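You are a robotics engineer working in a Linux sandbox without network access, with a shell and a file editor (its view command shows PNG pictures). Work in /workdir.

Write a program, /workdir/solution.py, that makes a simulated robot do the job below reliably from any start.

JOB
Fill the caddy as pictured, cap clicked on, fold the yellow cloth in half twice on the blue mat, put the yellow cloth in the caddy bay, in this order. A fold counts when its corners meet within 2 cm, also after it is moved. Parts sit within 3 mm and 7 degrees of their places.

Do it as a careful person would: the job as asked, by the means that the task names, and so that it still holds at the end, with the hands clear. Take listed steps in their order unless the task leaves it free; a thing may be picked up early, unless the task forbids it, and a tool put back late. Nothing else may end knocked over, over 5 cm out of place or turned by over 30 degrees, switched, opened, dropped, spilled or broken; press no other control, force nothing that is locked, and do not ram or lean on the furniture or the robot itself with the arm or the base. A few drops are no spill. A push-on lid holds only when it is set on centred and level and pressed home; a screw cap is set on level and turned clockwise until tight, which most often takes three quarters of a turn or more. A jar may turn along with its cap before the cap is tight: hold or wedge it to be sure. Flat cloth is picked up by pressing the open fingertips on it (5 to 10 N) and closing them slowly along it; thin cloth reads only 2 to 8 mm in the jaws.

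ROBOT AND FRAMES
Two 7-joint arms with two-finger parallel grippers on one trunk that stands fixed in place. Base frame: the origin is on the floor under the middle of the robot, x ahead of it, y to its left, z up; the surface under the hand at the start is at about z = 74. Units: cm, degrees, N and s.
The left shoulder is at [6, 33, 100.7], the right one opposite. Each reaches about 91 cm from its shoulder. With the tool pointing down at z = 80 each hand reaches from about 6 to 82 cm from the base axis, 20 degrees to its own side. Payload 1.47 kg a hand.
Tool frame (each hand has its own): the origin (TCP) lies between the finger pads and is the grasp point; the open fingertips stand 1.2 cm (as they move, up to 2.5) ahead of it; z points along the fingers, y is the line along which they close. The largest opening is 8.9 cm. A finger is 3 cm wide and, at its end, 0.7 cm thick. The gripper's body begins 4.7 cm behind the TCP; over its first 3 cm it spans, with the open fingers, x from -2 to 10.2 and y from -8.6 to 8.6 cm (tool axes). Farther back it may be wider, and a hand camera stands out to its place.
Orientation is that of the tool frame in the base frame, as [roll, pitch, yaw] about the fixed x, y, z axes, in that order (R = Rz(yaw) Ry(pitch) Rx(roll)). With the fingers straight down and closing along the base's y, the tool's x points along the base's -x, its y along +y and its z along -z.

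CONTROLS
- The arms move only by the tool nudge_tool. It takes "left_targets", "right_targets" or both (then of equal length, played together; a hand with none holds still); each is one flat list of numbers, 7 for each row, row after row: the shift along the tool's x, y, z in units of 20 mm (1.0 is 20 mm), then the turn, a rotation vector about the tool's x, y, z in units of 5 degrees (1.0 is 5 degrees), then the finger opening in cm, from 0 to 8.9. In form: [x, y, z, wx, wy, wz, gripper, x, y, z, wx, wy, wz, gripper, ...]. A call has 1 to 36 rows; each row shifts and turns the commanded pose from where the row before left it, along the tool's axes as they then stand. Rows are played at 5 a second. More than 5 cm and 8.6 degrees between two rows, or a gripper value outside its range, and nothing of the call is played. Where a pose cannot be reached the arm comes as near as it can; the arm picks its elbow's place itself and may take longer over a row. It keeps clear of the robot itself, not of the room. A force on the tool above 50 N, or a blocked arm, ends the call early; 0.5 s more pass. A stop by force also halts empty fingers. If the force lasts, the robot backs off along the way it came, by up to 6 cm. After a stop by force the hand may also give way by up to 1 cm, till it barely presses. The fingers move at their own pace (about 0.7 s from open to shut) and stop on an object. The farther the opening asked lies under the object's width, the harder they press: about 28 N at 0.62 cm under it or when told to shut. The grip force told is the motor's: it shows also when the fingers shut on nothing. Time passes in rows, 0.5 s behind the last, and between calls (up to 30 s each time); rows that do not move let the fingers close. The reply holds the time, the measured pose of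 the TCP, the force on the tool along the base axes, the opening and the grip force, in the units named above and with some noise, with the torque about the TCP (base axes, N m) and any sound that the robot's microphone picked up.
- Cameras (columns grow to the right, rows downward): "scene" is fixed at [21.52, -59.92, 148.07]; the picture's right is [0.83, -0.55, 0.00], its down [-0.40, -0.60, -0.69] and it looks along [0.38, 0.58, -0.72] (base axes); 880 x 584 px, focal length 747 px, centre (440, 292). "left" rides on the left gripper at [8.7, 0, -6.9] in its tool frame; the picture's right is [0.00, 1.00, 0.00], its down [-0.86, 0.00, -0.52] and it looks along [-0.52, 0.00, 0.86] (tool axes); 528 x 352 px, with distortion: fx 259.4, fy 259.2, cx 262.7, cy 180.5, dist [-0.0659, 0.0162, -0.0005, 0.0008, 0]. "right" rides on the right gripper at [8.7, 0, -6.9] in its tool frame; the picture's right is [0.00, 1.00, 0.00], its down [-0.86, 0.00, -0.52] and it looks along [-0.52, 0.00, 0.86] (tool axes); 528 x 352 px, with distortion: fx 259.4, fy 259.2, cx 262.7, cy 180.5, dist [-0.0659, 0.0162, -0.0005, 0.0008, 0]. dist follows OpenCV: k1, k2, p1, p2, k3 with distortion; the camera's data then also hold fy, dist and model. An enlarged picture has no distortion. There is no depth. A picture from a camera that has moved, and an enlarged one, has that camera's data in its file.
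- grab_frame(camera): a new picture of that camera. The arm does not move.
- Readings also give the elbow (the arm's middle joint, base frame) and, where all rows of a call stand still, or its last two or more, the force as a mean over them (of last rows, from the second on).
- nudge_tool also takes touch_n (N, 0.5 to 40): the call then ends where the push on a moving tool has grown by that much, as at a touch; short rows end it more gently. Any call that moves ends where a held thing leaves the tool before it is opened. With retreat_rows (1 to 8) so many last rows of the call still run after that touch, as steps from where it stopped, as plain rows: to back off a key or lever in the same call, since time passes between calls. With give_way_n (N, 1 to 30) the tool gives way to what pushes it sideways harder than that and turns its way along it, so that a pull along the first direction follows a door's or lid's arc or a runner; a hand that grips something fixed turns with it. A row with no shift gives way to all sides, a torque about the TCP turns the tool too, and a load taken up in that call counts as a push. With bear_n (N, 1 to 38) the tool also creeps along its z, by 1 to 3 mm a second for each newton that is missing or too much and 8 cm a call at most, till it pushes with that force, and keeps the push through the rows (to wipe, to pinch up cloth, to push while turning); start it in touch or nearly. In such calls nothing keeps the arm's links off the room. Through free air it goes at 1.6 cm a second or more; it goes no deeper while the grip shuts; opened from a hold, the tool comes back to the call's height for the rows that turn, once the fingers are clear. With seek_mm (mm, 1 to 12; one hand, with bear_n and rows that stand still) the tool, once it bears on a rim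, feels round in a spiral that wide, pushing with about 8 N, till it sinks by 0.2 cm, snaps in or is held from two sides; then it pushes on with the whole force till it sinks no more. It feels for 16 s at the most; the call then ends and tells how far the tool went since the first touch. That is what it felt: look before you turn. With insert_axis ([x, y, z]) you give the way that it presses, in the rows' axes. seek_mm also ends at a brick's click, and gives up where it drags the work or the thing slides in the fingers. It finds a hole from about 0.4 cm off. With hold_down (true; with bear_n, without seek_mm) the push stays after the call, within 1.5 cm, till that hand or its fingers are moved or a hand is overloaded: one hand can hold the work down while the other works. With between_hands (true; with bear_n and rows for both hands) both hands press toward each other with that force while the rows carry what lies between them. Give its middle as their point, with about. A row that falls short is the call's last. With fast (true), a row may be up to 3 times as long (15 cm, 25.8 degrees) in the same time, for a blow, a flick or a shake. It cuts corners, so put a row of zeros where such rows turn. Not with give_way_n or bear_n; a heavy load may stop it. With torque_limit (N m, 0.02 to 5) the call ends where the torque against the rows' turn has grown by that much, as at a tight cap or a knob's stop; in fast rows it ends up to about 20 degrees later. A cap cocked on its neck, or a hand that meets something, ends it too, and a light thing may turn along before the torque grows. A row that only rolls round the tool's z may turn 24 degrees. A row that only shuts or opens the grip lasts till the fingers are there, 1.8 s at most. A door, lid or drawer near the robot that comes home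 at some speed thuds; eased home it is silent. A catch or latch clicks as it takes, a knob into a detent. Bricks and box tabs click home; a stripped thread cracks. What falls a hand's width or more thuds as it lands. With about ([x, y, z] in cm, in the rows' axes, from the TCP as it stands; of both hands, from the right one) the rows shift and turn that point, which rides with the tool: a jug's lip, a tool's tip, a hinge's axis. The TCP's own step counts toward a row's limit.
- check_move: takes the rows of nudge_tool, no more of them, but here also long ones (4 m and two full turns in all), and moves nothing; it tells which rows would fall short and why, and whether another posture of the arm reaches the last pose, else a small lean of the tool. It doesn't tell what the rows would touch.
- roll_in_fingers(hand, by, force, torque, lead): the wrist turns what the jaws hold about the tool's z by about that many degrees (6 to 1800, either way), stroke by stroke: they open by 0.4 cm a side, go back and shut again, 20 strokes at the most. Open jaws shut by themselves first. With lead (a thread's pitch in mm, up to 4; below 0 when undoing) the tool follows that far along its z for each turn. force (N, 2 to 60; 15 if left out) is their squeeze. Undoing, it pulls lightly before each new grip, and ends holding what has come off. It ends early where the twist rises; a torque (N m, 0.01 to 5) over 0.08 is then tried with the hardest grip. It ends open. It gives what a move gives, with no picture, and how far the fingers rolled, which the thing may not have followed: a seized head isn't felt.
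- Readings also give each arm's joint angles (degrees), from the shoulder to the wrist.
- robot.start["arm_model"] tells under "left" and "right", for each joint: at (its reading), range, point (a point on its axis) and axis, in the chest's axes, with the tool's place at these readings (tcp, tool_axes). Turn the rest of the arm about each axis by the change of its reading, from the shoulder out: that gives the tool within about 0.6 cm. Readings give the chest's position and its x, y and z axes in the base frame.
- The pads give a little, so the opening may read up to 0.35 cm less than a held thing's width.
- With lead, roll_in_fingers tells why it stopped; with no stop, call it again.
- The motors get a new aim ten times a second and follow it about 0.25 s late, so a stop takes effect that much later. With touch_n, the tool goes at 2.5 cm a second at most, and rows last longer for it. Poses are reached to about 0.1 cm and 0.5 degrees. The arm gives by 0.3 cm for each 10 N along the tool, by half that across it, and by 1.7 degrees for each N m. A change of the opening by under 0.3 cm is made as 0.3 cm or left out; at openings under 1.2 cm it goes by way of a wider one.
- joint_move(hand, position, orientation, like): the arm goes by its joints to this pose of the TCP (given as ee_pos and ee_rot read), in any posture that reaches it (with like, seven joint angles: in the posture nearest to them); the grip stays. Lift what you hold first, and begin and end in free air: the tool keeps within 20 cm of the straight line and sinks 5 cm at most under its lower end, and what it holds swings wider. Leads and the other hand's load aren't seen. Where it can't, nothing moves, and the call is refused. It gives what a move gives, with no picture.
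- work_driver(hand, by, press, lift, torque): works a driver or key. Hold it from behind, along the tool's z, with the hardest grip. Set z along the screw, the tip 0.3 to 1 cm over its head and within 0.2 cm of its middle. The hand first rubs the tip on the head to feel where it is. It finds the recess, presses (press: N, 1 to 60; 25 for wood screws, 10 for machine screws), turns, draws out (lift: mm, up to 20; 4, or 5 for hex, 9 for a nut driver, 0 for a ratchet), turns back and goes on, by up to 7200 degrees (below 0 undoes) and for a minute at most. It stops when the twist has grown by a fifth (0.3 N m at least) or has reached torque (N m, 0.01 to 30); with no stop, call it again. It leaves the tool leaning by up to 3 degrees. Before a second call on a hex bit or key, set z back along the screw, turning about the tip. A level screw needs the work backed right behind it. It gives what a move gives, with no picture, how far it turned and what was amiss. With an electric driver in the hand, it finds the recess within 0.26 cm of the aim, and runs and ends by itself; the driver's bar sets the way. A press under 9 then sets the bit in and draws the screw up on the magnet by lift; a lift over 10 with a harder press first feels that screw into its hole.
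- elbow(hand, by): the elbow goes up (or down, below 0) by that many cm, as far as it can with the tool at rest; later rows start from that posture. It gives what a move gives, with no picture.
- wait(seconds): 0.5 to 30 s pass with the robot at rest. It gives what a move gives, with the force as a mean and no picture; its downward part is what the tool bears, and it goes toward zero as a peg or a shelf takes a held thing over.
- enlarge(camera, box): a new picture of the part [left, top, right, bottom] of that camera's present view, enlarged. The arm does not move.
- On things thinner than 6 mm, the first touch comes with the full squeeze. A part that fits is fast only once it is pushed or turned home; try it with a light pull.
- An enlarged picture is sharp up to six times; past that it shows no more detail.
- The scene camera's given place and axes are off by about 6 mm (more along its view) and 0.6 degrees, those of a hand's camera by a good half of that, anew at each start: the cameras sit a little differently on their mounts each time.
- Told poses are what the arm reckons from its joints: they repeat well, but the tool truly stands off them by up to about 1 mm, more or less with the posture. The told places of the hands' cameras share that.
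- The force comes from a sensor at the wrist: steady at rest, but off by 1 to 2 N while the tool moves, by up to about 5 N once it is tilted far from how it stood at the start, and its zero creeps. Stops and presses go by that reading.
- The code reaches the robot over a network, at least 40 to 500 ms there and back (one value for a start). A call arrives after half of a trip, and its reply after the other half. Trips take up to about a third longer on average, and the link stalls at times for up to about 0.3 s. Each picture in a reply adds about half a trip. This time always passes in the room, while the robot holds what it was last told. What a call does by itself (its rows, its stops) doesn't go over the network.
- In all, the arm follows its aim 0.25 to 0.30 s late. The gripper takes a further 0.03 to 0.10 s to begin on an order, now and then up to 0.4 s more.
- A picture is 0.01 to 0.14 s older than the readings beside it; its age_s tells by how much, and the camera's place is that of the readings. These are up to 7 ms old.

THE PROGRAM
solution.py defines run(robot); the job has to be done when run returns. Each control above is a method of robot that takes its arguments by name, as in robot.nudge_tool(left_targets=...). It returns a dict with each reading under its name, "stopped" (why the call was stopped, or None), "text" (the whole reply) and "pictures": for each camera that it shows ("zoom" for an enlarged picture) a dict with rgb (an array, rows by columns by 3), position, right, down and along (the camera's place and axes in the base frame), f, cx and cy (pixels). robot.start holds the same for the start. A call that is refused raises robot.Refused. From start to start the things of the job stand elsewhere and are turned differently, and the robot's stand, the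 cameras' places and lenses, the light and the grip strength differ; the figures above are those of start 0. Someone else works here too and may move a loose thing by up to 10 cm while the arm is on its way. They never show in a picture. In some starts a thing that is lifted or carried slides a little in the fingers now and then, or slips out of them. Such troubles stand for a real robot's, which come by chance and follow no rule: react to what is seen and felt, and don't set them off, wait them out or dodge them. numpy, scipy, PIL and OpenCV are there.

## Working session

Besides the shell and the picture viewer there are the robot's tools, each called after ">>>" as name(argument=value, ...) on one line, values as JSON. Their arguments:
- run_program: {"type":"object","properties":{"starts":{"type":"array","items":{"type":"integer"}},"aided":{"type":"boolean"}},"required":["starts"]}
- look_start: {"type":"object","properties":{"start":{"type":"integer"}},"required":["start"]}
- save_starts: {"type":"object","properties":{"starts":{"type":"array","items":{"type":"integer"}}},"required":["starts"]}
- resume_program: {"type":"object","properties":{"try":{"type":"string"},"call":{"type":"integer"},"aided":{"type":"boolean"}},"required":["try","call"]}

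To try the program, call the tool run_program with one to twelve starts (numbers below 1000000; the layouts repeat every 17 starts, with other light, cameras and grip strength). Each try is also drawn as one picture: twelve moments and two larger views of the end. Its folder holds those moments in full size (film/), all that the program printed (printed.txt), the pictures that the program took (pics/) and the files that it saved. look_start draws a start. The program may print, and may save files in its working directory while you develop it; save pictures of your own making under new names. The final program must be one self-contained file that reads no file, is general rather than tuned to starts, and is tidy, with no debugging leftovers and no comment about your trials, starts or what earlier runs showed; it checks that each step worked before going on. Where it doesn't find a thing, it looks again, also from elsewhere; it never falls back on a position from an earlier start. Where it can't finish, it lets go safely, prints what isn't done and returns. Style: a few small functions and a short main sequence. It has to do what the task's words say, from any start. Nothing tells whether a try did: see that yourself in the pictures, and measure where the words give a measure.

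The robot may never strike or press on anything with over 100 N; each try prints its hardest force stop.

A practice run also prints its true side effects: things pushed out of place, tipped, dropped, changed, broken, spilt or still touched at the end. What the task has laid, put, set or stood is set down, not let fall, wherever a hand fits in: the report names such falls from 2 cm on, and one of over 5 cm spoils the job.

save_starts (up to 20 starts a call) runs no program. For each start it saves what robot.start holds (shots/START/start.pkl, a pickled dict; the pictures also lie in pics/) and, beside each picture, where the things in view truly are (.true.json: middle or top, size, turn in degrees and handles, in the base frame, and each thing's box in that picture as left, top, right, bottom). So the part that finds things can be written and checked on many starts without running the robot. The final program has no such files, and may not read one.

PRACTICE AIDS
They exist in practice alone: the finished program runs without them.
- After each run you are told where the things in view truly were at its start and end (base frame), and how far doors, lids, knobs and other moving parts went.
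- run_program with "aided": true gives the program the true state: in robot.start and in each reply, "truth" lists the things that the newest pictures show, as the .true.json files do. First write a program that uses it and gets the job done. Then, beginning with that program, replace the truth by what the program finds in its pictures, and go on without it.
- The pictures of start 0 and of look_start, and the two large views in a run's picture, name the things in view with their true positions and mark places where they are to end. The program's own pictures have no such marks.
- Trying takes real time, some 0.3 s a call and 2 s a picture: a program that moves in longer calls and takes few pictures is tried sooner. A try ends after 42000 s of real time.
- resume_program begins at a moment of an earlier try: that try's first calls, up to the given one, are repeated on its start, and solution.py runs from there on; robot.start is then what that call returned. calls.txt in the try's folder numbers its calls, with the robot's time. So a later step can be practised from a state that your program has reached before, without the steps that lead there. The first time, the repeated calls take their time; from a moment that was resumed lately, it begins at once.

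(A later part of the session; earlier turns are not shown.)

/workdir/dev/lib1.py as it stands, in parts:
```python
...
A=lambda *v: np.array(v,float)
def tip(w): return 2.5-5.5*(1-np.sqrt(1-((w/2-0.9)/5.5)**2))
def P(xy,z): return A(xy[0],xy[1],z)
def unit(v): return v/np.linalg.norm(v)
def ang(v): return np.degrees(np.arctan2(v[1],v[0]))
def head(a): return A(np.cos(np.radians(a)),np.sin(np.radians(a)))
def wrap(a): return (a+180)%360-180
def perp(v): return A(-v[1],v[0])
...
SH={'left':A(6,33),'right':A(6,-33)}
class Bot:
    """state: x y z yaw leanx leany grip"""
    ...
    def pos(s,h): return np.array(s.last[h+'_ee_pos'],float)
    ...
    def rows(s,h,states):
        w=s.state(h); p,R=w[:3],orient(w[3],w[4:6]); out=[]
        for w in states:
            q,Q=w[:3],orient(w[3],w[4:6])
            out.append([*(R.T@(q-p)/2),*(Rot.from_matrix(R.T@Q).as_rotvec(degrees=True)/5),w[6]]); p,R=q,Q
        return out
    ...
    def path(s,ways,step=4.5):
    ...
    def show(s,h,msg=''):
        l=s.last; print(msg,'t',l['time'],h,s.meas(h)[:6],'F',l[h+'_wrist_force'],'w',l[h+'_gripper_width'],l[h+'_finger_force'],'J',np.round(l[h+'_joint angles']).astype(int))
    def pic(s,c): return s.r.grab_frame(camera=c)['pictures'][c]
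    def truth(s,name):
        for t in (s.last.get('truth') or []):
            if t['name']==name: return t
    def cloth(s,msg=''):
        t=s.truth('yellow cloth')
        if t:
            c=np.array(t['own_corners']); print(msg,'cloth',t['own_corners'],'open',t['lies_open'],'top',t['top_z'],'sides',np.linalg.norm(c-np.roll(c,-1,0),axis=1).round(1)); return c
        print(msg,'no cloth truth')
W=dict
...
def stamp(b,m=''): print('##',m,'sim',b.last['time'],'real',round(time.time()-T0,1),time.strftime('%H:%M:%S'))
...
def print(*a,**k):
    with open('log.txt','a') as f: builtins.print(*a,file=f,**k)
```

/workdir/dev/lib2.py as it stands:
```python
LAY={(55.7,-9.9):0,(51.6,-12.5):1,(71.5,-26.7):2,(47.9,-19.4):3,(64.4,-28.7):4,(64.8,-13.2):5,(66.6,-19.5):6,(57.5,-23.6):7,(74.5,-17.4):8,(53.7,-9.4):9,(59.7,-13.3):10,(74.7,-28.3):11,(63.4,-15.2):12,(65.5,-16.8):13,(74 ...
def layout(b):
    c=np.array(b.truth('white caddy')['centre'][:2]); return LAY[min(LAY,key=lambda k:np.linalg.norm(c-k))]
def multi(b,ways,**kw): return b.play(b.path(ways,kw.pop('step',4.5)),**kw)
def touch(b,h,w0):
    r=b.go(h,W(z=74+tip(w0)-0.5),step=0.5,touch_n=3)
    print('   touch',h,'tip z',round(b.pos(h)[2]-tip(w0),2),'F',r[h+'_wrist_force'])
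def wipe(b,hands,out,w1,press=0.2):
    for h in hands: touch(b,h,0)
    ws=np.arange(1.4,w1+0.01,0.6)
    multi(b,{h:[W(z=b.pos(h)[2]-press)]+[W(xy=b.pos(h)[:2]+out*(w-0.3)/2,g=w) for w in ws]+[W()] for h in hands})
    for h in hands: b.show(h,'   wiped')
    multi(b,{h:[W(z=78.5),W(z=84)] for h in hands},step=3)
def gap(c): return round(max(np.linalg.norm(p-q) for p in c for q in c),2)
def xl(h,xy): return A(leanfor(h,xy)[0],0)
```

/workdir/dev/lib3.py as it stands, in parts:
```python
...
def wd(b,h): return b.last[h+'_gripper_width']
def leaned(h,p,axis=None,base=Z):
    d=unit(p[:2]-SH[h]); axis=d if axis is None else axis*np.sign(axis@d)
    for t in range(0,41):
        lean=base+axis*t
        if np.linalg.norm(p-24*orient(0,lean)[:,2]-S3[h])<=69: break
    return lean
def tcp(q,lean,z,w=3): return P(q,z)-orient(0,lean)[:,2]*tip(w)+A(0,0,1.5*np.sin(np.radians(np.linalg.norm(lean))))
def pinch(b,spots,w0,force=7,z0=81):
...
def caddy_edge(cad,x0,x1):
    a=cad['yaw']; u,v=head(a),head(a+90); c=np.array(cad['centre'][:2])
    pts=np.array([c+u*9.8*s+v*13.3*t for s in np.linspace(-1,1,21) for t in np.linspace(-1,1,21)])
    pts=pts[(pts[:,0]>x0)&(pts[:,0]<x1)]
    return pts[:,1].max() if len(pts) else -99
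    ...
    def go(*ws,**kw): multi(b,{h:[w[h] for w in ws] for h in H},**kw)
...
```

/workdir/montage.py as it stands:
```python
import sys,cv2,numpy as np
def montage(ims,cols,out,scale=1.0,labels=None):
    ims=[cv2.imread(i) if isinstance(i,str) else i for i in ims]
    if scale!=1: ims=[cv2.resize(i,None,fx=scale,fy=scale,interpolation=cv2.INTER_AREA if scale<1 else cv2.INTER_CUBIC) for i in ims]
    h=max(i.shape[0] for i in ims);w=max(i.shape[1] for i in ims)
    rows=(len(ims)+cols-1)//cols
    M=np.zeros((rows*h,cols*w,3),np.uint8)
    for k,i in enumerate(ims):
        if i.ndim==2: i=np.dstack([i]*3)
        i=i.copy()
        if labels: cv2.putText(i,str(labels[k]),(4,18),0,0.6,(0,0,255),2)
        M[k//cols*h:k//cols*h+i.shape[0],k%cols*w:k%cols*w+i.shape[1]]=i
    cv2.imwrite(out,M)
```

```bash
cd /workdir; for s in 8 9 14 16; do echo == $s; grep -n "fold1\|FOLD1\|GAPS" runs/014_start$s/log.txt | cut -c1-200; grep -n "grab_frame\|check_move" runs/014_start$s/calls.txt | cut -c1-100; done; head -5 runs/014_start8/calls.txt | cut -c1-200
```

```text
== 8
35:FOLD1 cloth [[66.0, 26.9, 74.2], [66.5, -2.1, 74.3], [66.1, -2.9, 74.2], [65.9, 26.5, 74.1]] open 0.52 top 75.2 sides [29.   0.9 29.4  0.4]
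36:GAPS1 [0.1 0.4 0.1] [0.4 0.8 0.1]
37:## fold1 sim 87.8 real 474.0 13:22:03
48:GAPS2 5.58
57:GAPS3 18.6
7:7 15.5 s grab_frame
16:16 37.1 s grab_frame
25:25 63.7 s grab_frame
33:33 87.9 s grab_frame
34:34 88.1 s check_move
40:40 101.8 s grab_frame
45:45 111.6 s grab_frame
52:52 127.1 s grab_frame
57:57 138.2 s grab_frame
== 9
42:FOLD1 cloth [[45.9, 35.6, 74.4], [45.8, 6.3, 74.3], [45.3, 5.6, 74.4], [45.7, 35.3, 74.2]] open 0.51 top 75.3 sides [29.3  0.9 29.7  0.4]
43:GAPS1 [0.2 0.3 0.2] [ 0.5  0.7 -0.1]
44:## fold1 sim 100.6 real 581.6 13:23:49
55:GAPS2 6.08
65:GAPS3 17.91
7:7 15.9 s grab_frame
20:20 53.4 s grab_frame
29:29 78.9 s grab_frame
37:37 100.8 s grab_frame
38:38 101.1 s check_move
44:44 114.8 s grab_frame
49:49 123.5 s grab_frame
56:56 140.6 s grab_frame
61:61 151.2 s grab_frame
== 14
42:FOLD1 cloth [[66.6, 24.9, 74.4], [66.4, -4.3, 74.3], [66.2, -4.9, 74.2], [66.4, 24.5, 74.3]] open 0.5 top 75.0 sides [29.2  0.6 29.4  0.5]
43:GAPS1 [0.2 0.4 0.1] [0.2 0.6 0.1]
44:## fold1 sim 98.3 real 556.3 13:23:25
56:GAPS2 4.74
7:7 15.5 s grab_frame
20:20 51.2 s grab_frame
29:29 76.6 s grab_frame
37:37 98.4 s grab_frame
38:38 98.5 s check_move
44:44 113.3 s grab_frame
49:49 123.0 s grab_frame
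== 16
41:FOLD1 cloth [[55.4, 38.5, 74.8], [56.5, 9.3, 74.3], [56.1, 8.8, 74.2], [55.1, 38.0, 74.2]] open 0.52 top 75.3 sides [29.2  0.6 29.2  0.8]
42:GAPS1 [0.3 0.5 0.6] [0.4 0.5 0.1]
43:## fold1 sim 101.5 real 542.4 13:23:40
54:GAPS2 6.02
63:GAPS3 6.58
7:7 16.8 s grab_frame
20:20 50.3 s grab_frame
29:29 77.0 s grab_frame
37:37 101.7 s grab_frame
38:38 101.9 s check_move
44:44 116.4 s grab_frame
49:49 125.1 s grab_frame
56:56 137.4 s grab_frame
61:61 148.6 s grab_frame
1 2.1 s joint_move
2 4.9 s joint_move
3 7.4 s nudge_tool
4 10.0 s nudge_tool
5 11.1 s nudge_tool
```

```bash
cd /workdir/dev; cat > e11.py <<'EOF'
VAR={8:[(4,3,0),(4,14,0),(4,7,1)],9:[(4,22,0),(4,5,1),(6,7,0)],14:[(4,14,1),(6,14,0),(4,2,0)],16:[(3,10,0),(4,30,0),(6,4,0)]}
def run(robot):
    b=Bot(robot); stamp(b); b.go('left',W()); 
    c=b.cloth()[:,:2]; m=np.array(b.truth('blue mat')['top'])
    k={(66,27):8,(46,36):9,(67,25):14,(55,38):16}; k=k[min(k,key=lambda q:np.linalg.norm(c[0]-q))]
    l=(c[0]+c[3])/2; r=(c[1]+c[2])/2; e=unit(l-r); n=-perp(e); mid=(l+r)/2
    for (w0,F,slow),off in zip(VAR[k],(0,7,-7)):
        q=mid-n*2.0+e*off; lean=leaned('left',P(q,80),n)
        b.go('left',W(p=tcp(q,lean,82),yaw=ang(n),g=w0,lean=lean),W(p=tcp(q,lean,75.2)),W(p=tcp(q,lean,74.35)))
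        b.go('left',*[W()]*4,bear_n=F); b.show('left','   bear'); c0=np.array(b.truth('yellow cloth')['own_corners'])[:,:2]
        t0=b.last['time']
        if slow: b.go('left',*[W(g=g) for g in np.arange(w0-0.3,1.1,-0.3)],W(g=0),W(),bear_n=F)
        else: b.go('left',W(g=0))
        b.show('left','   shut %.1f'%(b.last['time']-t0)); c1=np.array(b.truth('yellow cloth')['own_corners'])[:,:2]
        print('VAR',w0,F,slow,'lean',lean,'moved',(c1-c0)@e,'width',wd(b,'left'))
        b.go('left',W(g=w0),W(),W(),W(z=82))
    stamp(b)
EOF
cat lib1.py lib2.py lib3.py e11.py > ../solution.py
```

```text
(no output)
```

>>> resume_program(try="014_start8", call=32, aided=true)

```text
start 8: the program ran to its end; ended at 123 s after 13 calls; force stops 0; side effects: none; picture: runs/015_start8/film.png
truly, at the start (base frame, cm): white caddy middle [74.5, -17.4, 75.4], turned -172.0 degrees; screen spray middle [60.0, -42.5, 79.3], turned 134.0 degrees; dust brush middle [56.6, -29.3, 78.4], turned -128.0 degrees; swab tube middle [53.4, -40.6, 78.0], turned -23.0 degrees; cleaning putty pot middle [58.9, -19.3, 76.1], turned -179.0 degrees; spray cap middle [83.0, -37.7, 75.4], turned 76.0 degrees; yellow cloth middle [74.4, 23.8, 75.7], its own corners [[79.6, 29.6, 74.7], [70.9, 26.5, 74.1], [64.3, 13.8, 74.2], [85.1, 21.1, 74.2]], 29% lying open; blue mat top [70.2, 3.5, 74.1], turned -90.0 degrees; caddy bay top [74.0, -13.9, 74.6], turned -172.0 degrees; white charging lead middle [62.6, -51.5, 74.2]; wide white plug middle [74.0, -48.8, 74.4], turned -90.0 degrees
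truly, at the end (base frame, cm): white caddy middle [74.5, -17.4, 75.4], turned -172.0 degrees; screen spray middle [60.0, -42.5, 79.3], turned 134.0 degrees; dust brush middle [56.6, -29.3, 78.4], turned -128.0 degrees; swab tube middle [53.4, -40.6, 78.0], turned -23.0 degrees; cleaning putty pot middle [58.9, -19.3, 76.1], turned -179.0 degrees; spray cap middle [83.0, -37.7, 75.4], turned 76.0 degrees; yellow cloth middle [60.2, 12.5, 74.5], its own corners [[67.7, 26.1, 74.2], [68.2, -0.5, 74.2], [67.2, -2.1, 74.2], [66.6, 26.7, 74.2]], 49% lying open; blue mat top [70.2, 3.5, 74.1], turned -90.0 degrees; caddy bay top [74.0, -13.9, 74.6], turned -172.0 degrees; caddy leaflet middle [99.9, 1.4, 87.3], turned -90.0 degrees
```

>>> resume_program(try="014_start16", call=36, aided=true)

```text
start 16: the program ran to its end; ended at 131 s after 13 calls; force stops 0; side effects: none; picture: runs/016_start16/film.png
truly, at the start (base frame, cm): white caddy middle [67.2, -6.1, 75.4], turned -1.0 degrees; screen spray middle [49.5, -29.3, 79.3], turned -112.0 degrees; dust brush middle [43.5, -14.9, 78.4], turned -113.0 degrees; swab tube middle [49.6, -15.7, 78.0], turned 63.0 degrees; cleaning putty pot middle [47.7, -4.4, 76.1], turned -67.0 degrees; spray cap middle [64.8, -27.1, 75.4], turned 135.0 degrees; yellow cloth middle [61.5, 50.0, 75.7], its own corners [[63.6, 56.7, 74.1], [58.1, 50.5, 74.1], [56.8, 38.8, 74.3], [72.3, 53.2, 74.1]], 26% lying open; blue mat top [60.2, 18.5, 74.1], turned -90.0 degrees; caddy bay top [67.1, -9.6, 74.5], turned -1.0 degrees; white charging lead middle [52.6, -36.5, 74.2]; caddy leaflet middle [89.8, 16.5, 87.3], turned -90.0 degrees; wide white plug middle [64.0, -33.8, 74.4], turned -90.0 degrees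; slim white plug middle [64.0, -39.2, 74.4], turned -90.0 degrees; black charging lead middle [52.6, -47.5, 74.2]
truly, at the end (base frame, cm): white caddy middle [67.2, -6.1, 75.4], turned -1.0 degrees; screen spray middle [49.5, -29.3, 79.3], turned -112.0 degrees; dust brush middle [43.5, -14.9, 78.4], turned -113.0 degrees; swab tube middle [49.6, -15.7, 78.0], turned 63.0 degrees; cleaning putty pot middle [47.7, -4.4, 76.1], turned -67.0 degrees; spray cap middle [64.8, -27.1, 75.4], turned 135.0 degrees; yellow cloth middle [50.7, 23.2, 74.5], its own corners [[58.2, 36.4, 74.5], [58.4, 11.2, 74.3], [58.0, 10.1, 74.2], [57.1, 37.2, 74.2]], 48% lying open; blue mat top [60.2, 18.5, 74.1], turned -90.0 degrees; caddy bay top [67.1, -9.6, 74.5], turned -1.0 degrees; caddy leaflet middle [89.8, 16.5, 87.3], turned -90.0 degrees; white charging lead middle [52.6, -36.5, 74.2]
```

```bash
cd /workdir; ls runs | tail -4; for d in runs/015* runs/016*; do cut -c1-220 $d/log.txt; done
```

```text
014_start8
014_start9
015_start8
016_start16
##  sim 87.8 real 468.2 13:41:28
 cloth [[66.0, 26.9, 74.2], [66.5, -2.1, 74.3], [66.1, -2.9, 74.2], [65.9, 26.5, 74.1]] open 0.52 top 75.2 sides [29.   0.9 29.4  0.4]
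   bear t 92.5 left [64.16 12.13 76.8   0.5   0.1   0.2 ] F [0.0, 0.0, 3.9] w 4.04 0.1 J [26 43 -7 90  6 48 16]
  slow: rows 1 took 5.7
   shut 5.7 t 98.2 left [64.2  12.16 76.9   0.6   0.   -0.  ] F [0.9, 0.1, 2.8] w 0.29 3.8 J [26 43 -7 90  7 48 16]
VAR 4 3 0 lean [0. 0.] moved [-1.82  1.88  0.5  -0.4 ] width 0.29
   bear t 103.5 left [64.3  18.96 76.76  0.9   0.7   0.01] F [-3.0, 0.0, 14.6] w 4.08 2.3 J [20 39 -8 96  7 44 10]
  slow: rows 1 took 5.7
   shut 5.7 t 109.2 left [64.46 18.93 76.86  0.9   1.1  -0.08] F [0.1, -0.4, 13.8] w 0.52 5.7 J [20 39 -8 96  7 44 10]
VAR 4 14 0 lean [0. 0.] moved [-2.3   1.19  1.19 -2.12] width 0.52
  SHORT left 1.01 [20.6, 34.9, -8.4, 95.4, 5.8, 50.1, 10.9] ['time: 111.5', 'left_gripper_width: 4.04', 'left_finger_force: 0.0', 'right_gripper_width: 3.48', 'right_finger_force: 0.0']
   bear t 115.0 left [64.27  5.03 76.74  0.8   0.3   0.  ] F [-1.3, 1.0, 6.8] w 4.04 0.7 J [30 48 -5 80  5 52 24]
  slow: rows 11 took 5.7
   shut 5.7 t 120.7 left [64.36  5.06 76.82  0.6   0.2  -0.2 ] F [-0.5, 1.3, 7.2] w 0.23 27.8 J [29 48 -5 80  5 52 23]
VAR 4 7 1 lean [0. 0.] moved [0.4  0.81 0.4  0.2 ] width 0.23
##  sim 123.0 real 718.8 13:45:38
##  sim 101.5 real 653.5 13:57:21
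 cloth [[55.4, 38.5, 74.8], [56.5, 9.3, 74.3], [56.1, 8.8, 74.2], [55.1, 38.0, 74.2]] open 0.52 top 75.3 sides [29.2  0.6 29.2  0.8]
   bear t 106.0 left [53.83 23.6  76.86  2.1   0.2   0.01] F [-2.2, 0.4, 9.7] w 2.99 0.7 J [ 13  22  -2 125   1  33  12]
  slow: rows 1 took 5.7
   shut 5.7 t 111.7 left [54.   23.52 76.87  2.3   0.6  -0.08] F [-0.1, 0.5, 9.3] w 0.28 7.4 J [ 13  22  -2 125   1  33  13]
VAR 3 10 0 lean [0. 0.] moved [-1.85  1.56  0.48 -0.52] width 0.28
   bear t 118.1 left [54.13 30.61 76.66  1.9   1.19  0.24] F [-3.6, 0.8, 26.7] w 4.16 6.3 J [  7  21  -4 127   2  31   3]
   shut 2.5 t 120.6 left [54.42 30.32 76.82  1.4   1.4  -0.07] F [-1.5, -3.1, 28.5] w 0.28 23.6 J [  7  21  -3 126   2  31   3]
VAR 4 30 0 lean [0. 0.] moved [-1.31  1.17  1.17 -1.52] width 0.28
  SHORT left 1.67 [6.8, 16.0, -4.0, 126.3, 1.6, 37.8, 3.6] ['time: 122.8', 'left_gripper_width: 4.0', 'left_finger_force: 0.1', 'right_gripper_width: 3.45', 'right_finger_force: 0.1']
   bear t 126.4 left [54.08 16.54 76.47  1.9   0.2   0.01] F [-1.2, 0.7, 5.6] w 6.05 1.2 J [ 18  25   1 120  -1  34  22]
   shut 2.1 t 128.5 left [54.32 16.53 76.87  2.1   0.81 -0.27] F [0.6, 0.8, 10.3] w 1.15 22.4 J [ 18  25   1 120  -1  34  22]
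VAR 6 4 0 lean [0. 0.] moved [-1.64  2.    1.88 -1.44] width 1.15
##  sim 130.6 real 815.9 14:00:03
```

```bash
cd /workdir/dev; cat > e12.py <<'EOF'
def fold2(b,m,cad,c,w0=4.0,force=7,depth=1.9,hang=15,w1=None):
    l=(c[0]+c[3])/2; r=(c[1]+c[2])/2; e=unit(l-r); n=-perp(e); mid=(l+r)/2
    qf=mid-n*depth; qn=mid-n*12.9
    for lf,ln in ((8,14),(6,20),(5,25),(3,30)):
        sp={'left':(qf,ang(n),-n*lf),'right':(qn,ang(n)+180,n*ln)}
        ways={h:[W(p=tcp(q+n*(2 if h=='left' else -6),lean,84),yaw=yaw,g=w0,lean=lean),W(p=tcp(q,lean,79)),W(p=tcp(q,lean,75))] for h,(q,yaw,lean) in sp.items()}
        paths=b.path(ways,4.5); r=b.r.check_move(**{h+'_targets':[float(x) for r in b.rows(h,v) for x in r] for h,v in paths.items()})
        print(lf,ln,r['text'].replace('\n',' | ')[:200])
        if 'every row' in r['text']: break
    multi(b,{h:v[:1] for h,v in ways.items()})
    if not pinch(b,sp,w0,force,z0=79): return
    c1=b.cloth('pinched')[:,:2]; print('MOVED',(c1-c)@e,'widths',wd(b,'left'),wd(b,'right')); p0={h:b.pos(h) for h in H}
    yend=max(mid[1]-12,caddy_edge(cad,qn[0]-5,qf[0]+5)+7)-mid[1]
    def w(dy,dz):
        ps={h:p0[h]+P(e*dy+n*(0.15 if h=='left' else -0.15),dz) for h in H}
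        ex=max((leaned('right',ps['right'],e,sp['right'][2])-sp['right'][2])@e,0)
        return {h:W(p=ps[h],lean=sp[h][2]+e*ex) for h in H}
    def go(*ws,**kw): multi(b,{h:[w[h] for w in ws] for h in H},**kw)
    go(w(0,hang),w(yend+18,hang),step=2.5); b.cloth('hanging')
    go(w(yend+17,12.8),w(yend+5,5.8),w(yend,0.6),step=2); b.cloth('laid')
    multi(b,{h:[W(g=2),W(g=3.5),W(z=82,xy=b.pos(h)[:2]+n*(1 if h=='left' else -3))] for h in H},step=3)
    q=(qf+qn)/2+e*yend
    b.go('right',W(p=A(qn[0]-3,q[1]-20,96),lean=Z))
    b.go('left',W(p=P(q+e*7+n*7,95),yaw=0,g=8.9,lean=Z)); b.pic('left'); c=b.cloth('FOLD2'); print('GAPS2',gap(c)); stamp(b,'fold2')
    return q,e
def run(robot):
    b=Bot(robot); stamp(b); b.go('left',W()); 
    c=b.cloth()[:,:2]; m=np.array(b.truth('blue mat')['top']); cad=b.truth('white caddy')
    print('PARAM',PARAM); fold2(b,m,cad,c,**PARAM)
EOF
cat > mk.sh <<'EOF'
#!/bin/bash
cd /workdir/dev; (cat lib1.py lib2.py lib3.py; echo "PARAM=dict($2)"; cat $1) > ../solution.py
EOF
chmod +x mk.sh; ./mk.sh e12.py "w0=4,force=15,depth=1.9"
```

```text
(no output)
```

>>> resume_program(try="014_start16", call=36, aided=true)

```text
start 16: the program ran to its end; ended at 129 s after 12 calls; force stops 0; side effects: none; picture: runs/017_start16/film.png
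truly, at the start (base frame, cm): white caddy middle [67.2, -6.1, 75.4], turned -1.0 degrees; screen spray middle [49.5, -29.3, 79.3], turned -112.0 degrees; dust brush middle [43.5, -14.9, 78.4], turned -113.0 degrees; swab tube middle [49.6, -15.7, 78.0], turned 63.0 degrees; cleaning putty pot middle [47.7, -4.4, 76.1], turned -67.0 degrees; spray cap middle [64.8, -27.1, 75.4], turned 135.0 degrees; yellow cloth middle [61.5, 50.0, 75.7], its own corners [[63.6, 56.7, 74.1], [58.1, 50.5, 74.1], [56.8, 38.8, 74.3], [72.3, 53.2, 74.1]], 26% lying open; blue mat top [60.2, 18.5, 74.1], turned -90.0 degrees; caddy bay top [67.1, -9.6, 74.5], turned -1.0 degrees; white charging lead middle [52.6, -36.5, 74.2]; caddy leaflet middle [89.8, 16.5, 87.3], turned -90.0 degrees; wide white plug middle [64.0, -33.8, 74.4], turned -90.0 degrees; slim white plug middle [64.0, -39.2, 74.4], turned -90.0 degrees; black charging lead middle [52.6, -47.5, 74.2]
truly, at the end (base frame, cm): white caddy middle [67.2, -6.1, 75.4], turned -1.0 degrees; screen spray middle [49.5, -29.3, 79.3], turned -112.0 degrees; dust brush middle [43.5, -14.9, 78.4], turned -113.0 degrees; swab tube middle [49.6, -15.7, 78.0], turned 63.0 degrees; cleaning putty pot middle [47.7, -4.4, 76.1], turned -67.0 degrees; spray cap middle [64.8, -27.1, 75.4], turned 135.0 degrees; yellow cloth middle [48.5, 20.9, 74.9], its own corners [[56.5, 27.4, 74.4], [57.4, 25.0, 74.3], [52.0, 29.4, 74.2], [51.6, 29.7, 74.4]], 28% lying open; blue mat top [60.2, 18.5, 74.1], turned -90.0 degrees; caddy bay top [67.1, -9.6, 74.5], turned -1.0 degrees; caddy leaflet middle [89.8, 16.5, 87.3], turned -90.0 degrees; white charging lead middle [52.6, -36.5, 74.2]; wide white plug middle [64.0, -33.8, 74.4], turned -90.0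 degrees
```

```bash
cd /workdir; d=$(ls -d runs/* | tail -1); echo $d; cut -c1-200 $d/log.txt
```

```text
runs/017_start16
##  sim 101.5 real 6.4 14:24:01
 cloth [[55.4, 38.5, 74.8], [56.5, 9.3, 74.3], [56.1, 8.8, 74.2], [55.1, 38.0, 74.2]] open 0.52 top 75.3 sides [29.2  0.6 29.2  0.8]
PARAM {'w0': 4, 'force': 15, 'depth': 1.9}
8 14 every row is in reach
   bear 1.5s t 108.4 left [54.43 23.55 76.9   2.67 -7.21  0.06] F [-3.6, 1.2, 16.0] w 4.07 2.7 J [ 12  26  -2 116   3  45  11]
   bear 1.5s t 108.4 right [ 42.6   23.53  76.93 182.2   13.89   0.53] F [-2.4, -2.5, 14.6] w 4.05 1.9 J [ 42  52  26  79 -43  51 -98]
  slow: rows 1 took 5.7
   shut 5.7s t 114.1 left [54.64 23.71 76.96  2.48 -7.01 -0.  ] F [0.2, 2.5, 15.3] w 0.53 4.3 J [ 12  26  -2 116   3  45  11]
   shut 5.7s t 114.1 right [ 42.79  23.6   77.03 182.38  14.26   1.18] F [-0.8, -1.2, 14.4] w 0.44 23.4 J [ 41  52  26  80 -43  50 -98]
pinched cloth [[56.1, 37.1, 74.7], [56.4, 10.9, 74.3], [56.1, 10.2, 74.2], [55.9, 36.8, 74.2]] open 0.47 top 76.2 sides [26.2  0.8 26.6  0.6]
MOVED [-1.42  1.6   1.4  -1.23] widths 0.53 0.44
  SHORT left 0.98 [10.9, 13.7, -5.8, 108.6, -10.8, 68.4, 12.3] ['time: 117.0', 'left_gripper_width: 0.23', 'left_finger_force: 23.7', 'right_gripper_width: 0.39', 'right_finger_force: 24.1']
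  SHORT right 1.18 [44.2, 50.8, 31.8, 62.9, -36.5, 56.4, -103.9] ['time: 117.0', 'left_gripper_width: 0.23', 'left_finger_force: 23.7', 'right_gripper_width: 0.39', 'right_finger_force: 24.1']
hanging cloth [[54.9, 36.7, 75.6], [55.0, 32.5, 75.5], [53.0, 29.1, 74.2], [52.2, 29.9, 74.2]] open 0.09 top 90.2 sides [4.2 4.2 1.1 7.4]
laid cloth [[56.3, 27.7, 74.3], [57.5, 25.2, 74.3], [51.9, 29.4, 74.2], [51.5, 29.8, 74.5]] open 0.26 top 77.6 sides [2.8 7.  0.6 5.2]
  SHORT right 1.04 [30.4, 31.7, 29.5, 107.6, -40.4, 42.8, -97.3] ['time: 124.1', 'left_gripper_width: 3.45', 'left_finger_force: 0.1', 'right_gripper_width: 3.52', 'right_finger_force: 0.1']
FOLD2 cloth [[56.5, 27.4, 74.4], [57.4, 25.0, 74.3], [52.0, 29.4, 74.2], [51.6, 29.7, 74.4]] open 0.28 top 77.0 sides [2.6 7.  0.5 5.4]
GAPS2 7.47
## fold2 sim 128.3 real 201.9 14:27:17
```

```bash
cd /workdir/dev; ./mk.sh e12.py "w0=6,force=10,depth=2.1,hang=14"
```

```text
(no output)
```

>>> resume_program(try="014_start16", call=36, aided=true)

```text
start 16: the program ran to its end; ended at 127 s after 12 calls; force stops 0; side effects: none; picture: runs/018_start16/film.png
truly, at the start (base frame, cm): white caddy middle [67.2, -6.1, 75.4], turned -1.0 degrees; screen spray middle [49.5, -29.3, 79.3], turned -112.0 degrees; dust brush middle [43.5, -14.9, 78.4], turned -113.0 degrees; swab tube middle [49.6, -15.7, 78.0], turned 63.0 degrees; cleaning putty pot middle [47.7, -4.4, 76.1], turned -67.0 degrees; spray cap middle [64.8, -27.1, 75.4], turned 135.0 degrees; yellow cloth middle [61.5, 50.0, 75.7], its own corners [[63.6, 56.7, 74.1], [58.1, 50.5, 74.1], [56.8, 38.8, 74.3], [72.3, 53.2, 74.1]], 26% lying open; blue mat top [60.2, 18.5, 74.1], turned -90.0 degrees; caddy bay top [67.1, -9.6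, 74.5], turned -1.0 degrees; white charging lead middle [52.6, -36.5, 74.2]; caddy leaflet middle [89.8, 16.5, 87.3], turned -90.0 degrees; wide white plug middle [64.0, -33.8, 74.4], turned -90.0 degrees; slim white plug middle [64.0, -39.2, 74.4], turned -90.0 degrees; black charging lead middle [52.6, -47.5, 74.2]
truly, at the end (base frame, cm): white caddy middle [67.2, -6.1, 75.4], turned -1.0 degrees; screen spray middle [49.5, -29.3, 79.3], turned -112.0 degrees; dust brush middle [43.5, -14.9, 78.4], turned -113.0 degrees; swab tube middle [49.6, -15.7, 78.0], turned 63.0 degrees; cleaning putty pot middle [47.7, -4.4, 76.1], turned -67.0 degrees; spray cap middle [64.8, -27.1, 75.4], turned 135.0 degrees; yellow cloth middle [49.0, 19.1, 74.7], its own corners [[56.1, 26.4, 75.0], [56.1, 24.9, 74.3], [54.9, 27.5, 74.2], [55.7, 26.3, 74.4]], 26% lying open; blue mat top [60.2, 18.5, 74.1], turned -90.0 degrees; caddy bay top [67.1, -9.6, 74.5], turned -1.0 degrees; caddy leaflet middle [89.8, 16.5, 87.3], turned -90.0 degrees; white charging lead middle [52.6, -36.5, 74.2]; wide white plug middle [64.0, -33.8, 74.4], turned -90.0 degrees
```

```bash
cd /workdir; d=$(ls -d runs/* | tail -1); echo $d; cut -c1-200 $d/log.txt; ls $d/pics $d/film; python3 -c "
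import sys; sys.path.insert(0,'/workdir')
from montage import montage; import glob
montage([sorted(glob.glob(f'/workdir/runs/{r}_start16/pics/*left.png'))[-1] for r in ('017','018')],2,'/workdir/tmp/m.png',1.5)"
```

```text
runs/018_start16
##  sim 101.5 real 5.7 14:28:34
 cloth [[55.4, 38.5, 74.8], [56.5, 9.3, 74.3], [56.1, 8.8, 74.2], [55.1, 38.0, 74.2]] open 0.52 top 75.3 sides [29.2  0.6 29.2  0.8]
PARAM {'w0': 6, 'force': 10, 'depth': 2.1, 'hang': 14}
8 14 every row is in reach
   bear 2.1s t 108.2 left [54.12 23.55 76.66  1.79 -7.7  -0.14] F [-2.3, 0.3, 11.3] w 5.96 3.2 J [ 12  27  -2 116   3  45  10]
   bear 2.1s t 108.2 right [ 42.4   23.37  76.64 182.3   13.89   0.56] F [-1.6, -1.1, 9.4] w 6.05 2.5 J [ 41  52  26  80 -43  51 -98]
  slow: rows 1 took 5.7
   shut 5.7s t 113.9 left [54.33 23.53 76.98  1.91 -7.09 -0.44] F [-0.7, 0.2, 16.1] w 0.53 2.6 J [ 12  26  -1 116   3  45  10]
   shut 5.7s t 113.9 right [ 42.66  23.4   77.09 182.38  14.66   1.2 ] F [-0.3, -0.8, 13.7] w 0.76 19.6 J [ 41  51  26  81 -43  50 -97]
pinched cloth [[56.5, 35.4, 74.8], [56.5, 11.9, 74.3], [56.1, 10.8, 74.2], [56.3, 35.1, 74.2]] open 0.42 top 77.1 sides [23.5  1.2 24.3  0.7]
MOVED [-3.14  2.6   2.   -2.94] widths 0.53 0.76
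hanging cloth [[55.4, 35.0, 75.9], [55.5, 31.2, 75.9], [54.3, 34.0, 74.3], [55.1, 34.2, 75.9]] open 0.07 top 90.3 sides [3.8 3.4 1.8 0.9]
laid cloth [[56.4, 26.3, 74.9], [56.3, 24.9, 74.3], [55.1, 27.4, 74.2], [55.9, 26.2, 74.4]] open 0.23 top 77.7 sides [1.5 2.8 1.5 0.7]
FOLD2 cloth [[56.1, 26.4, 75.0], [56.1, 24.9, 74.3], [54.9, 27.5, 74.2], [55.7, 26.3, 74.4]] open 0.26 top 76.5 sides [1.7 2.9 1.5 0.7]
GAPS2 2.87
## fold2 sim 127.0 real 186.3 14:31:35
runs/018_start16/film:
00_98s.png
01_98s.png
02_105s.png
03_105s.png
04_114s.png
05_114s.png
06_120s.png
07_120s.png
08_127s.png
09_127s.png
10_127s.png
11_127s.png

runs/018_start16/pics:
069_left.json
069_left.png
```

View /workdir/tmp/m.png

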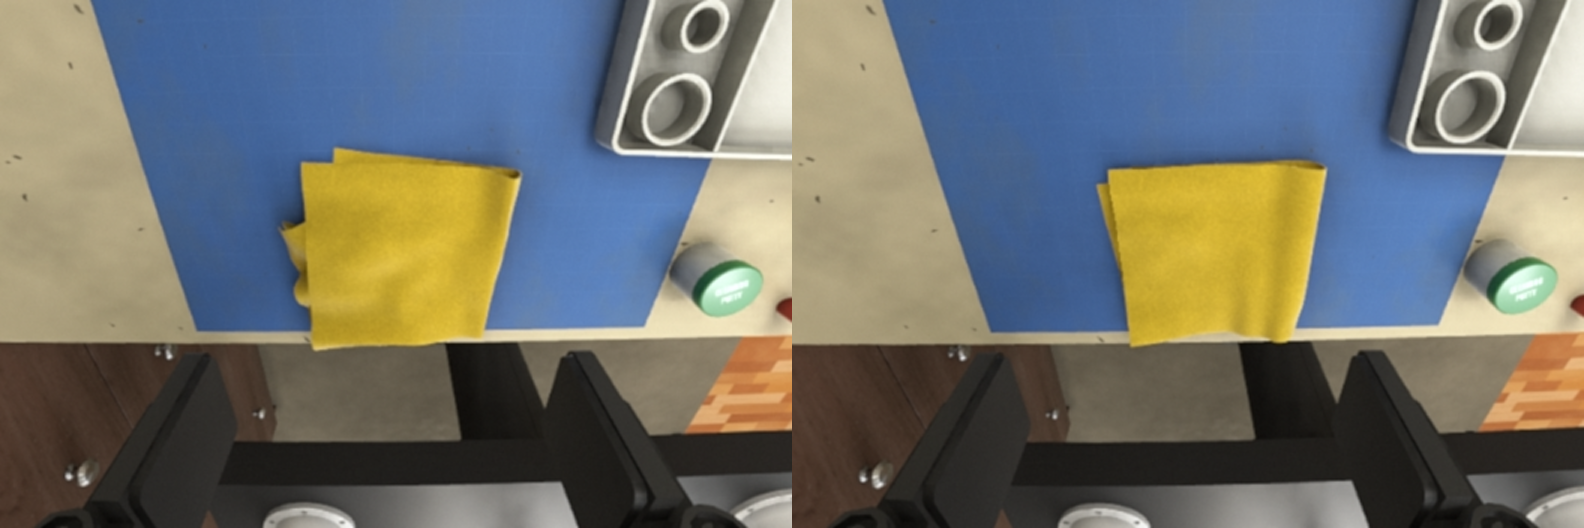

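```bash
cd /workdir/dev; cat > lib4.py <<'EOF'
def rel(c,e):
    n=-perp(e); c=np.array(c)[:,:2]; c=c-c.mean(0); return 'along %s across %s gap %.2f'%(c@e,c@n,gap(c))
def fold2(b,m,cad,c,w0=6.0,force=12,depth=2.1,hang=15.5,d=0.3,tilt=0,**kw):
    l=(c[0]+c[3])/2; r=(c[1]+c[2])/2; e=unit(l-r); n=-perp(e); mid=(l+r)/2-e*d
    qf=mid-n*depth; qn=mid-n*12.9
    for lf,ln in ((8,14),(6,20),(5,25),(3,30)):
        sp={'left':(qf,ang(n),-n*lf),'right':(qn,ang(n)+180,n*ln)}
        ways={h:[W(p=tcp(q+n*(2 if h=='left' else -6),lean,84),yaw=yaw,g=w0,lean=lean),W(p=tcp(q,lean,79)),W(p=tcp(q,lean,75))] for h,(q,yaw,lean) in sp.items()}
        paths=b.path(ways,4.5); r=b.r.check_move(**{h+'_targets':[float(x) for r in b.rows(h,v) for x in r] for h,v in paths.items()})
        print(lf,ln,r['text'].replace('\n',' | ')[:200])
        if 'every row' in r['text']: break
    multi(b,{h:v[:1] for h,v in ways.items()})
    if not pinch(b,sp,w0,force,z0=79): return
    c1=b.cloth('pinched')[:,:2]; print('MOVED',(c1-c)@e,'widths',wd(b,'left'),wd(b,'right'),'lengths',np.abs((c1-(b.pos('left')[:2]))@e))
    multi(b,{h:[W(z=b.pos(h)[2]+0.7),W(),W()] for h in H}); print('unloaded',[(wd(b,h),b.last[h+'_finger_force']) for h in H]); p0={h:b.pos(h) for h in H}
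    yend=max(mid[1]-3,caddy_edge(cad,qn[0]-5,qf[0]+5)+17)-mid[1]
    def w(dy,dz,t=0):
        ps={h:p0[h]+P(e*dy+n*(0.15 if h=='left' else -0.15),dz) for h in H}
        ex=max((leaned('right',ps['right'],e,sp['right'][2])-sp['right'][2])@e,0)
        return {h:W(p=ps[h],lean=sp[h][2]+e*ex) for h in H}
    def go(*ws,**kw): multi(b,{h:[w[h] for w in ws] for h in H},**kw)
    go(w(-3,hang),w(yend-17,hang),step=2.5); c=b.cloth('hanging'); print('hang widths',wd(b,'left'),wd(b,'right'))
    go(w(yend-16,11.8),w(yend-5,5.2),w(yend,0.1),step=2); print('laid',rel(b.cloth('laid'),-e))
    multi(b,{h:[W(g=2),W(g=3.5),W(z=82,xy=b.pos(h)[:2]+n*(1 if h=='left' else -3))] for h in H},step=3)
    q=(qf+qn)/2+e*yend
    b.go('right',W(p=A(qn[0]-3,q[1]-25,96),lean=Z))
    b.go('left',W(p=P(q-e*5+n*7,95),yaw=0,g=8.9,lean=Z)); b.pic('left'); c=b.cloth('FOLD2'); print('GAPS2',rel(c,-e),'q',q,b.truth('yellow cloth')['corners']); stamp(b,'fold2')
    return q,-e
def transfer(b,cad,bay,q,e,tw=5.5,tf=8,inner=1.2,fix=1,**kw):
    "q: where the crease was let go; e: from the crease toward the corners"
    b.go('left',W(p=A(40,40,100)))
    u=head(cad['yaw']); bc=np.array(bay['top'][:2]); d=unit(bc-np.array(cad['centre'][:2]))
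    u=min((u,-u,d),key=lambda u:np.linalg.norm(bc+7*u-SH['right']))
    yaw0=wrap(ang(-e)-90); s=q+e*(inner-tw/2); lean=leaned('right',P(s,79),perp(e))
    b.go('right',W(p=tcp(s,lean,88),yaw=yaw0,lean=lean,g=tw),W(p=tcp(s,lean,75.5)),W(p=tcp(s,lean,74.7)))
    b.go('right',*[W()]*4,bear_n=tf); b.show('right','   bear'); c0=b.cloth('pressed'); p=b.pos('right')
    ws=np.r_[np.arange(tw-0.8,1.2,-0.8),0]
    b.go('right',*[W(g=w,p=p+P(e*fix*(tw-max(w,1))/2,tip(max(w,1))-tip(tw))) for w in ws],W(),W()); b.show('right','   shut')
    c=b.cloth('pinched'); print('MOVED',(c-c0)[:,:2]@e,rel(c,e)); yaw=wrap(ang(u)-90)
    def w(s,z): p=P(bc+u*s,z); return W(p=p,yaw=yaw,lean=leaned('right',p,u))
    b.go('right',W(z=b.pos('right')[2]+0.7),W(),W(xy=q+e*3,z=92),W(xy=q+e*5,z=103),step=2.5); b.cloth('hanging'); b.show('right','   hang'); b.pic('scene')
    b.go('right',w(-8,103),w(-8,92),step=3); b.cloth('over')
    b.go('right',w(-7.5,89),w(1,82.6),w(5,77.7),step=2); print(rel(b.cloth('laid'),-u))
    b.go('right',W(g=2),W(g=3),W(z=84),step=2.5)
    p=P(bc+head(yaw)*5,96); b.go('right',W(p=p,g=8.9,lean=leaned('right',p))); b.pic('right'); c=b.cloth('BAY'); print('GAPS3',rel(c,-u),b.truth('yellow cloth')['corners']); stamp(b,'bay')
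EOF
cat > e13.py <<'EOF'
def run(robot):
    b=Bot(robot); stamp(b); b.go('left',W()); 
    c=b.cloth()[:,:2]; m=np.array(b.truth('blue mat')['top']); cad=b.truth('white caddy'); bay=b.truth('caddy bay')
    print('PARAM',PARAM); r=fold2(b,m,cad,c,**PARAM)
    if r: transfer(b,cad,bay,*r,**PARAM)
EOF
cat > mk.sh <<'EOF'
#!/bin/bash
cd /workdir/dev; (cat lib1.py lib2.py lib3.py lib4.py; echo "PARAM=dict($2)"; cat $1) > ../solution.py
EOF
cat > last.sh <<'EOF'
#!/bin/bash
cd /workdir; d=$(ls -d runs/* | tail -1); echo $d; grep -v "slow\|SHORT" $d/log.txt | cut -c1-${1:-190}; python3 -c "
import sys; sys.path.insert(0,'/workdir')
from montage import montage; import glob,cv2
f=[x for x in sorted(glob.glob('$d/pics/*.png')) if '/000_' not in x][-4:]
montage([cv2.resize(cv2.imread(x),(528,352)) for x in f],min(len(f),3),'/workdir/tmp/m.png',1)"
EOF
chmod +x last.sh; ./mk.sh e13.py ""
```

```text
(no output)
```

>>> resume_program(try="014_start16", call=36, aided=true)

```text
start 16: the program ran to its end; ended at 154 s after 24 calls; force stops 0; side effects: none; picture: runs/019_start16/film.png
truly, at the start (base frame, cm): white caddy middle [67.2, -6.1, 75.4], turned -1.0 degrees; screen spray middle [49.5, -29.3, 79.3], turned -112.0 degrees; dust brush middle [43.5, -14.9, 78.4], turned -113.0 degrees; swab tube middle [49.6, -15.7, 78.0], turned 63.0 degrees; cleaning putty pot middle [47.7, -4.4, 76.1], turned -67.0 degrees; spray cap middle [64.8, -27.1, 75.4], turned 135.0 degrees; yellow cloth middle [61.5, 50.0, 75.7], its own corners [[63.6, 56.7, 74.1], [58.1, 50.5, 74.1], [56.8, 38.8, 74.3], [72.3, 53.2, 74.1]], 26% lying open; blue mat top [60.2, 18.5, 74.1], turned -90.0 degrees; caddy bay top [67.1, -9.6, 74.5], turned -1.0 degrees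; white charging lead middle [52.6, -36.5, 74.2]; caddy leaflet middle [89.8, 16.5, 87.3], turned -90.0 degrees; wide white plug middle [64.0, -33.8, 74.4], turned -90.0 degrees; slim white plug middle [64.0, -39.2, 74.4], turned -90.0 degrees; black charging lead middle [52.6, -47.5, 74.2]
truly, at the end (base frame, cm): white caddy middle [67.2, -6.1, 75.4], turned -1.0 degrees; screen spray middle [49.5, -29.3, 79.3], turned -112.0 degrees; dust brush middle [43.5, -14.9, 78.4], turned -113.0 degrees; swab tube middle [49.6, -15.7, 78.0], turned 63.0 degrees; cleaning putty pot middle [47.7, -4.4, 76.1], turned -67.0 degrees; spray cap middle [64.8, -27.1, 75.4], turned 135.0 degrees; yellow cloth middle [69.2, -12.1, 75.8], its own corners [[75.5, -5.9, 74.6], [73.7, -3.5, 74.6], [81.8, -11.4, 74.4], [72.5, -16.6, 75.5]], 32% lying open; blue mat top [60.2, 18.5, 74.1], turned -90.0 degrees; caddy bay top [67.1, -9.6, 74.5], turned -1.0 degrees; caddy leaflet middle [89.8, 16.5, 87.3], turned -90.0 degrees; marker pen middle [24.0, 68.6, 86.9], turned 5.0 degrees; wide white plug middle [64.0, -33.8, 74.4], turned -90.0 degrees; blue cased phone middle [78.2, -35.1, 78.9], turned -90.0 degrees; slim white plug middle [64.0, -39.2, 74.4], turned -90.0 degrees; white charging lead middle [52.6, -36.5, 74.2]
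```

```bash
/workdir/dev/last.sh
```

```text
runs/019_start16
##  sim 101.5 real 5.4 14:35:16
 cloth [[55.4, 38.5, 74.8], [56.5, 9.3, 74.3], [56.1, 8.8, 74.2], [55.1, 38.0, 74.2]] open 0.52 top 75.3 sides [29.2  0.6 29.2  0.8]
PARAM {}
8 14 every row is in reach
   bear 2.0s t 109.1 left [54.19 23.26 76.64  2.19 -7.3  -0.18] F [-2.5, 1.1, 14.2] w 5.96 4.0 J [ 12  27  -2 116   3  44  11]
   bear 2.0s t 109.1 right [ 42.64  23.1   76.65 181.82  13.99   0.64] F [-1.7, -0.7, 10.5] w 6.07 2.3 J [ 41  52  26  81 -43  50 -97]
   shut 2.8s t 111.9 left [54.49 23.28 76.99  1.9  -6.6  -0.22] F [-0.4, 1.3, 18.7] w 1.15 23.6 J [ 12  26  -2 116   3  44  10]
   shut 2.8s t 111.9 right [ 42.85  23.39  77.05 182.1   14.56   1.32] F [0.6, 1.7, 13.4] w 0.39 23.4 J [ 41  52  26  81 -43  50 -97]
pinched cloth [[55.8, 36.1, 74.7], [56.0, 11.6, 74.3], [55.5, 10.6, 74.2], [55.8, 35.6, 74.2]] open 0.43 top 77.1 sides [24.5  1.1 25.   0.7]
MOVED [-2.41  2.32  1.82 -2.42] widths 1.15 0.39 lengths [12.76 11.73 12.71 12.26]
unloaded [(1.13, 23.0), (0.39, 24.5)]
hanging cloth [[54.1, 10.1, 75.9], [55.7, 5.5, 77.2], [52.1, 7.2, 74.2], [51.5, 7.8, 74.2]] open 0.08 top 91.8 sides [5.  5.  0.8 3.9]
hang widths 1.13 0.39
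laid cloth [[55.1, 12.3, 74.2], [55.3, 12.2, 74.4], [52.5, 9.8, 74.2], [50.7, 11.8, 74.2]] open 0.24 top 77.3 sides [0.3 3.7 2.7 4.4]
laid along [-0.71 -0.61  1.69 -0.37] across [-1.73 -1.92  0.96  2.69] gap 4.62
FOLD2 cloth [[54.8, 11.4, 74.2], [55.2, 11.7, 74.3], [52.3, 8.9, 74.2], [50.5, 11.0, 74.2]] open 0.28 top 76.4 sides [0.5 4.  2.8 4.3]
GAPS2 along [-0.59 -0.88  1.82 -0.35] across [-1.62 -2.03  0.97  2.69] gap 4.75 q [48.25 24.1 ] [[38.8, 12.8, 75.0], [52.3, 8.9, 74.2], [55.7, 25.9, 75.0], [41.2, 26.0, 75.7]]
## fold2 sim 125.7 real 166.9 14:37:58
   bear t 136.6 right [47.73 25.66 76.89  2.18 13.9   0.33] F [-1.4, -0.8, 6.9] w 5.59 1.8 J [ 53  60   8  62 -23  53  67]
pressed cloth [[54.8, 11.4, 74.2], [55.2, 11.7, 74.3], [52.3, 8.9, 74.2], [50.5, 11.0, 74.2]] open 0.28 top 76.4 sides [0.5 4.  2.8 4.3]
   shut t 139.4 right [47.89 23.64 77.25  2.31 14.18  0.67] F [0.2, 2.4, 6.0] w 1.03 22.4 J [ 52  54   8  70 -23  49  68]
pinched cloth [[54.8, 11.8, 74.2], [55.2, 12.0, 74.2], [52.2, 9.3, 74.2], [50.4, 11.4, 74.2]] open 0.26 top 76.8 sides [0.4 4.  2.8 4.4]
MOVED [-0.4 -0.3 -0.4 -0.4] along [-0.62 -0.8   1.79 -0.37] across [-1.67 -2.08  1.01  2.74] gap 4.84
hanging cloth [[54.7, 21.6, 85.5], [55.1, 17.5, 87.6], [50.7, 14.4, 78.4], [43.0, 18.9, 78.4]] open 0.15 top 101.2 sides [ 4.6 10.7  8.9 13.9]
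   hang t 142.7 right [ 48.56  18.93 102.39   2.36  13.9    0.28] F [0.2, 0.7, -0.5] w 1.03 22.3 J [ 48  35  10  62 -18  76  57]
over cloth [[74.3, -5.7, 74.6], [75.5, -5.5, 76.7], [81.1, -10.3, 74.3], [72.5, -16.6, 75.5]] open 0.14 top 91.3 sides [ 2.4  7.8 10.7 11.1]
laid cloth [[75.5, -5.9, 74.6], [73.7, -3.5, 74.6], [81.6, -11.5, 74.3], [72.5, -16.6, 75.5]] open 0.31 top 79.2 sides [ 3.  11.2 10.5 11.1]
along [-0.39 -2.23  5.81 -3.2 ] across [-3.47 -5.84  2.02  7.28] gap 13.15
BAY cloth [[75.5, -5.9, 74.6], [73.7, -3.5, 74.6], [81.8, -11.4, 74.4], [72.5, -16.6, 75.5]] open 0.32 top 79.1 sides [ 3.  11.3 10.7 11.1]
GAPS3 along [-0.44 -2.28  5.96 -3.25] across [-3.44 -5.81  1.95  7.31] gap 13.15 [[63.0, -17.0, 75.9], [79.3, -16.3, 75.9], [81.8, -11.4, 74.4], [60.9, -2.0, 75.5]]
## bay sim 154.1 real 303.8 14:40:15
```

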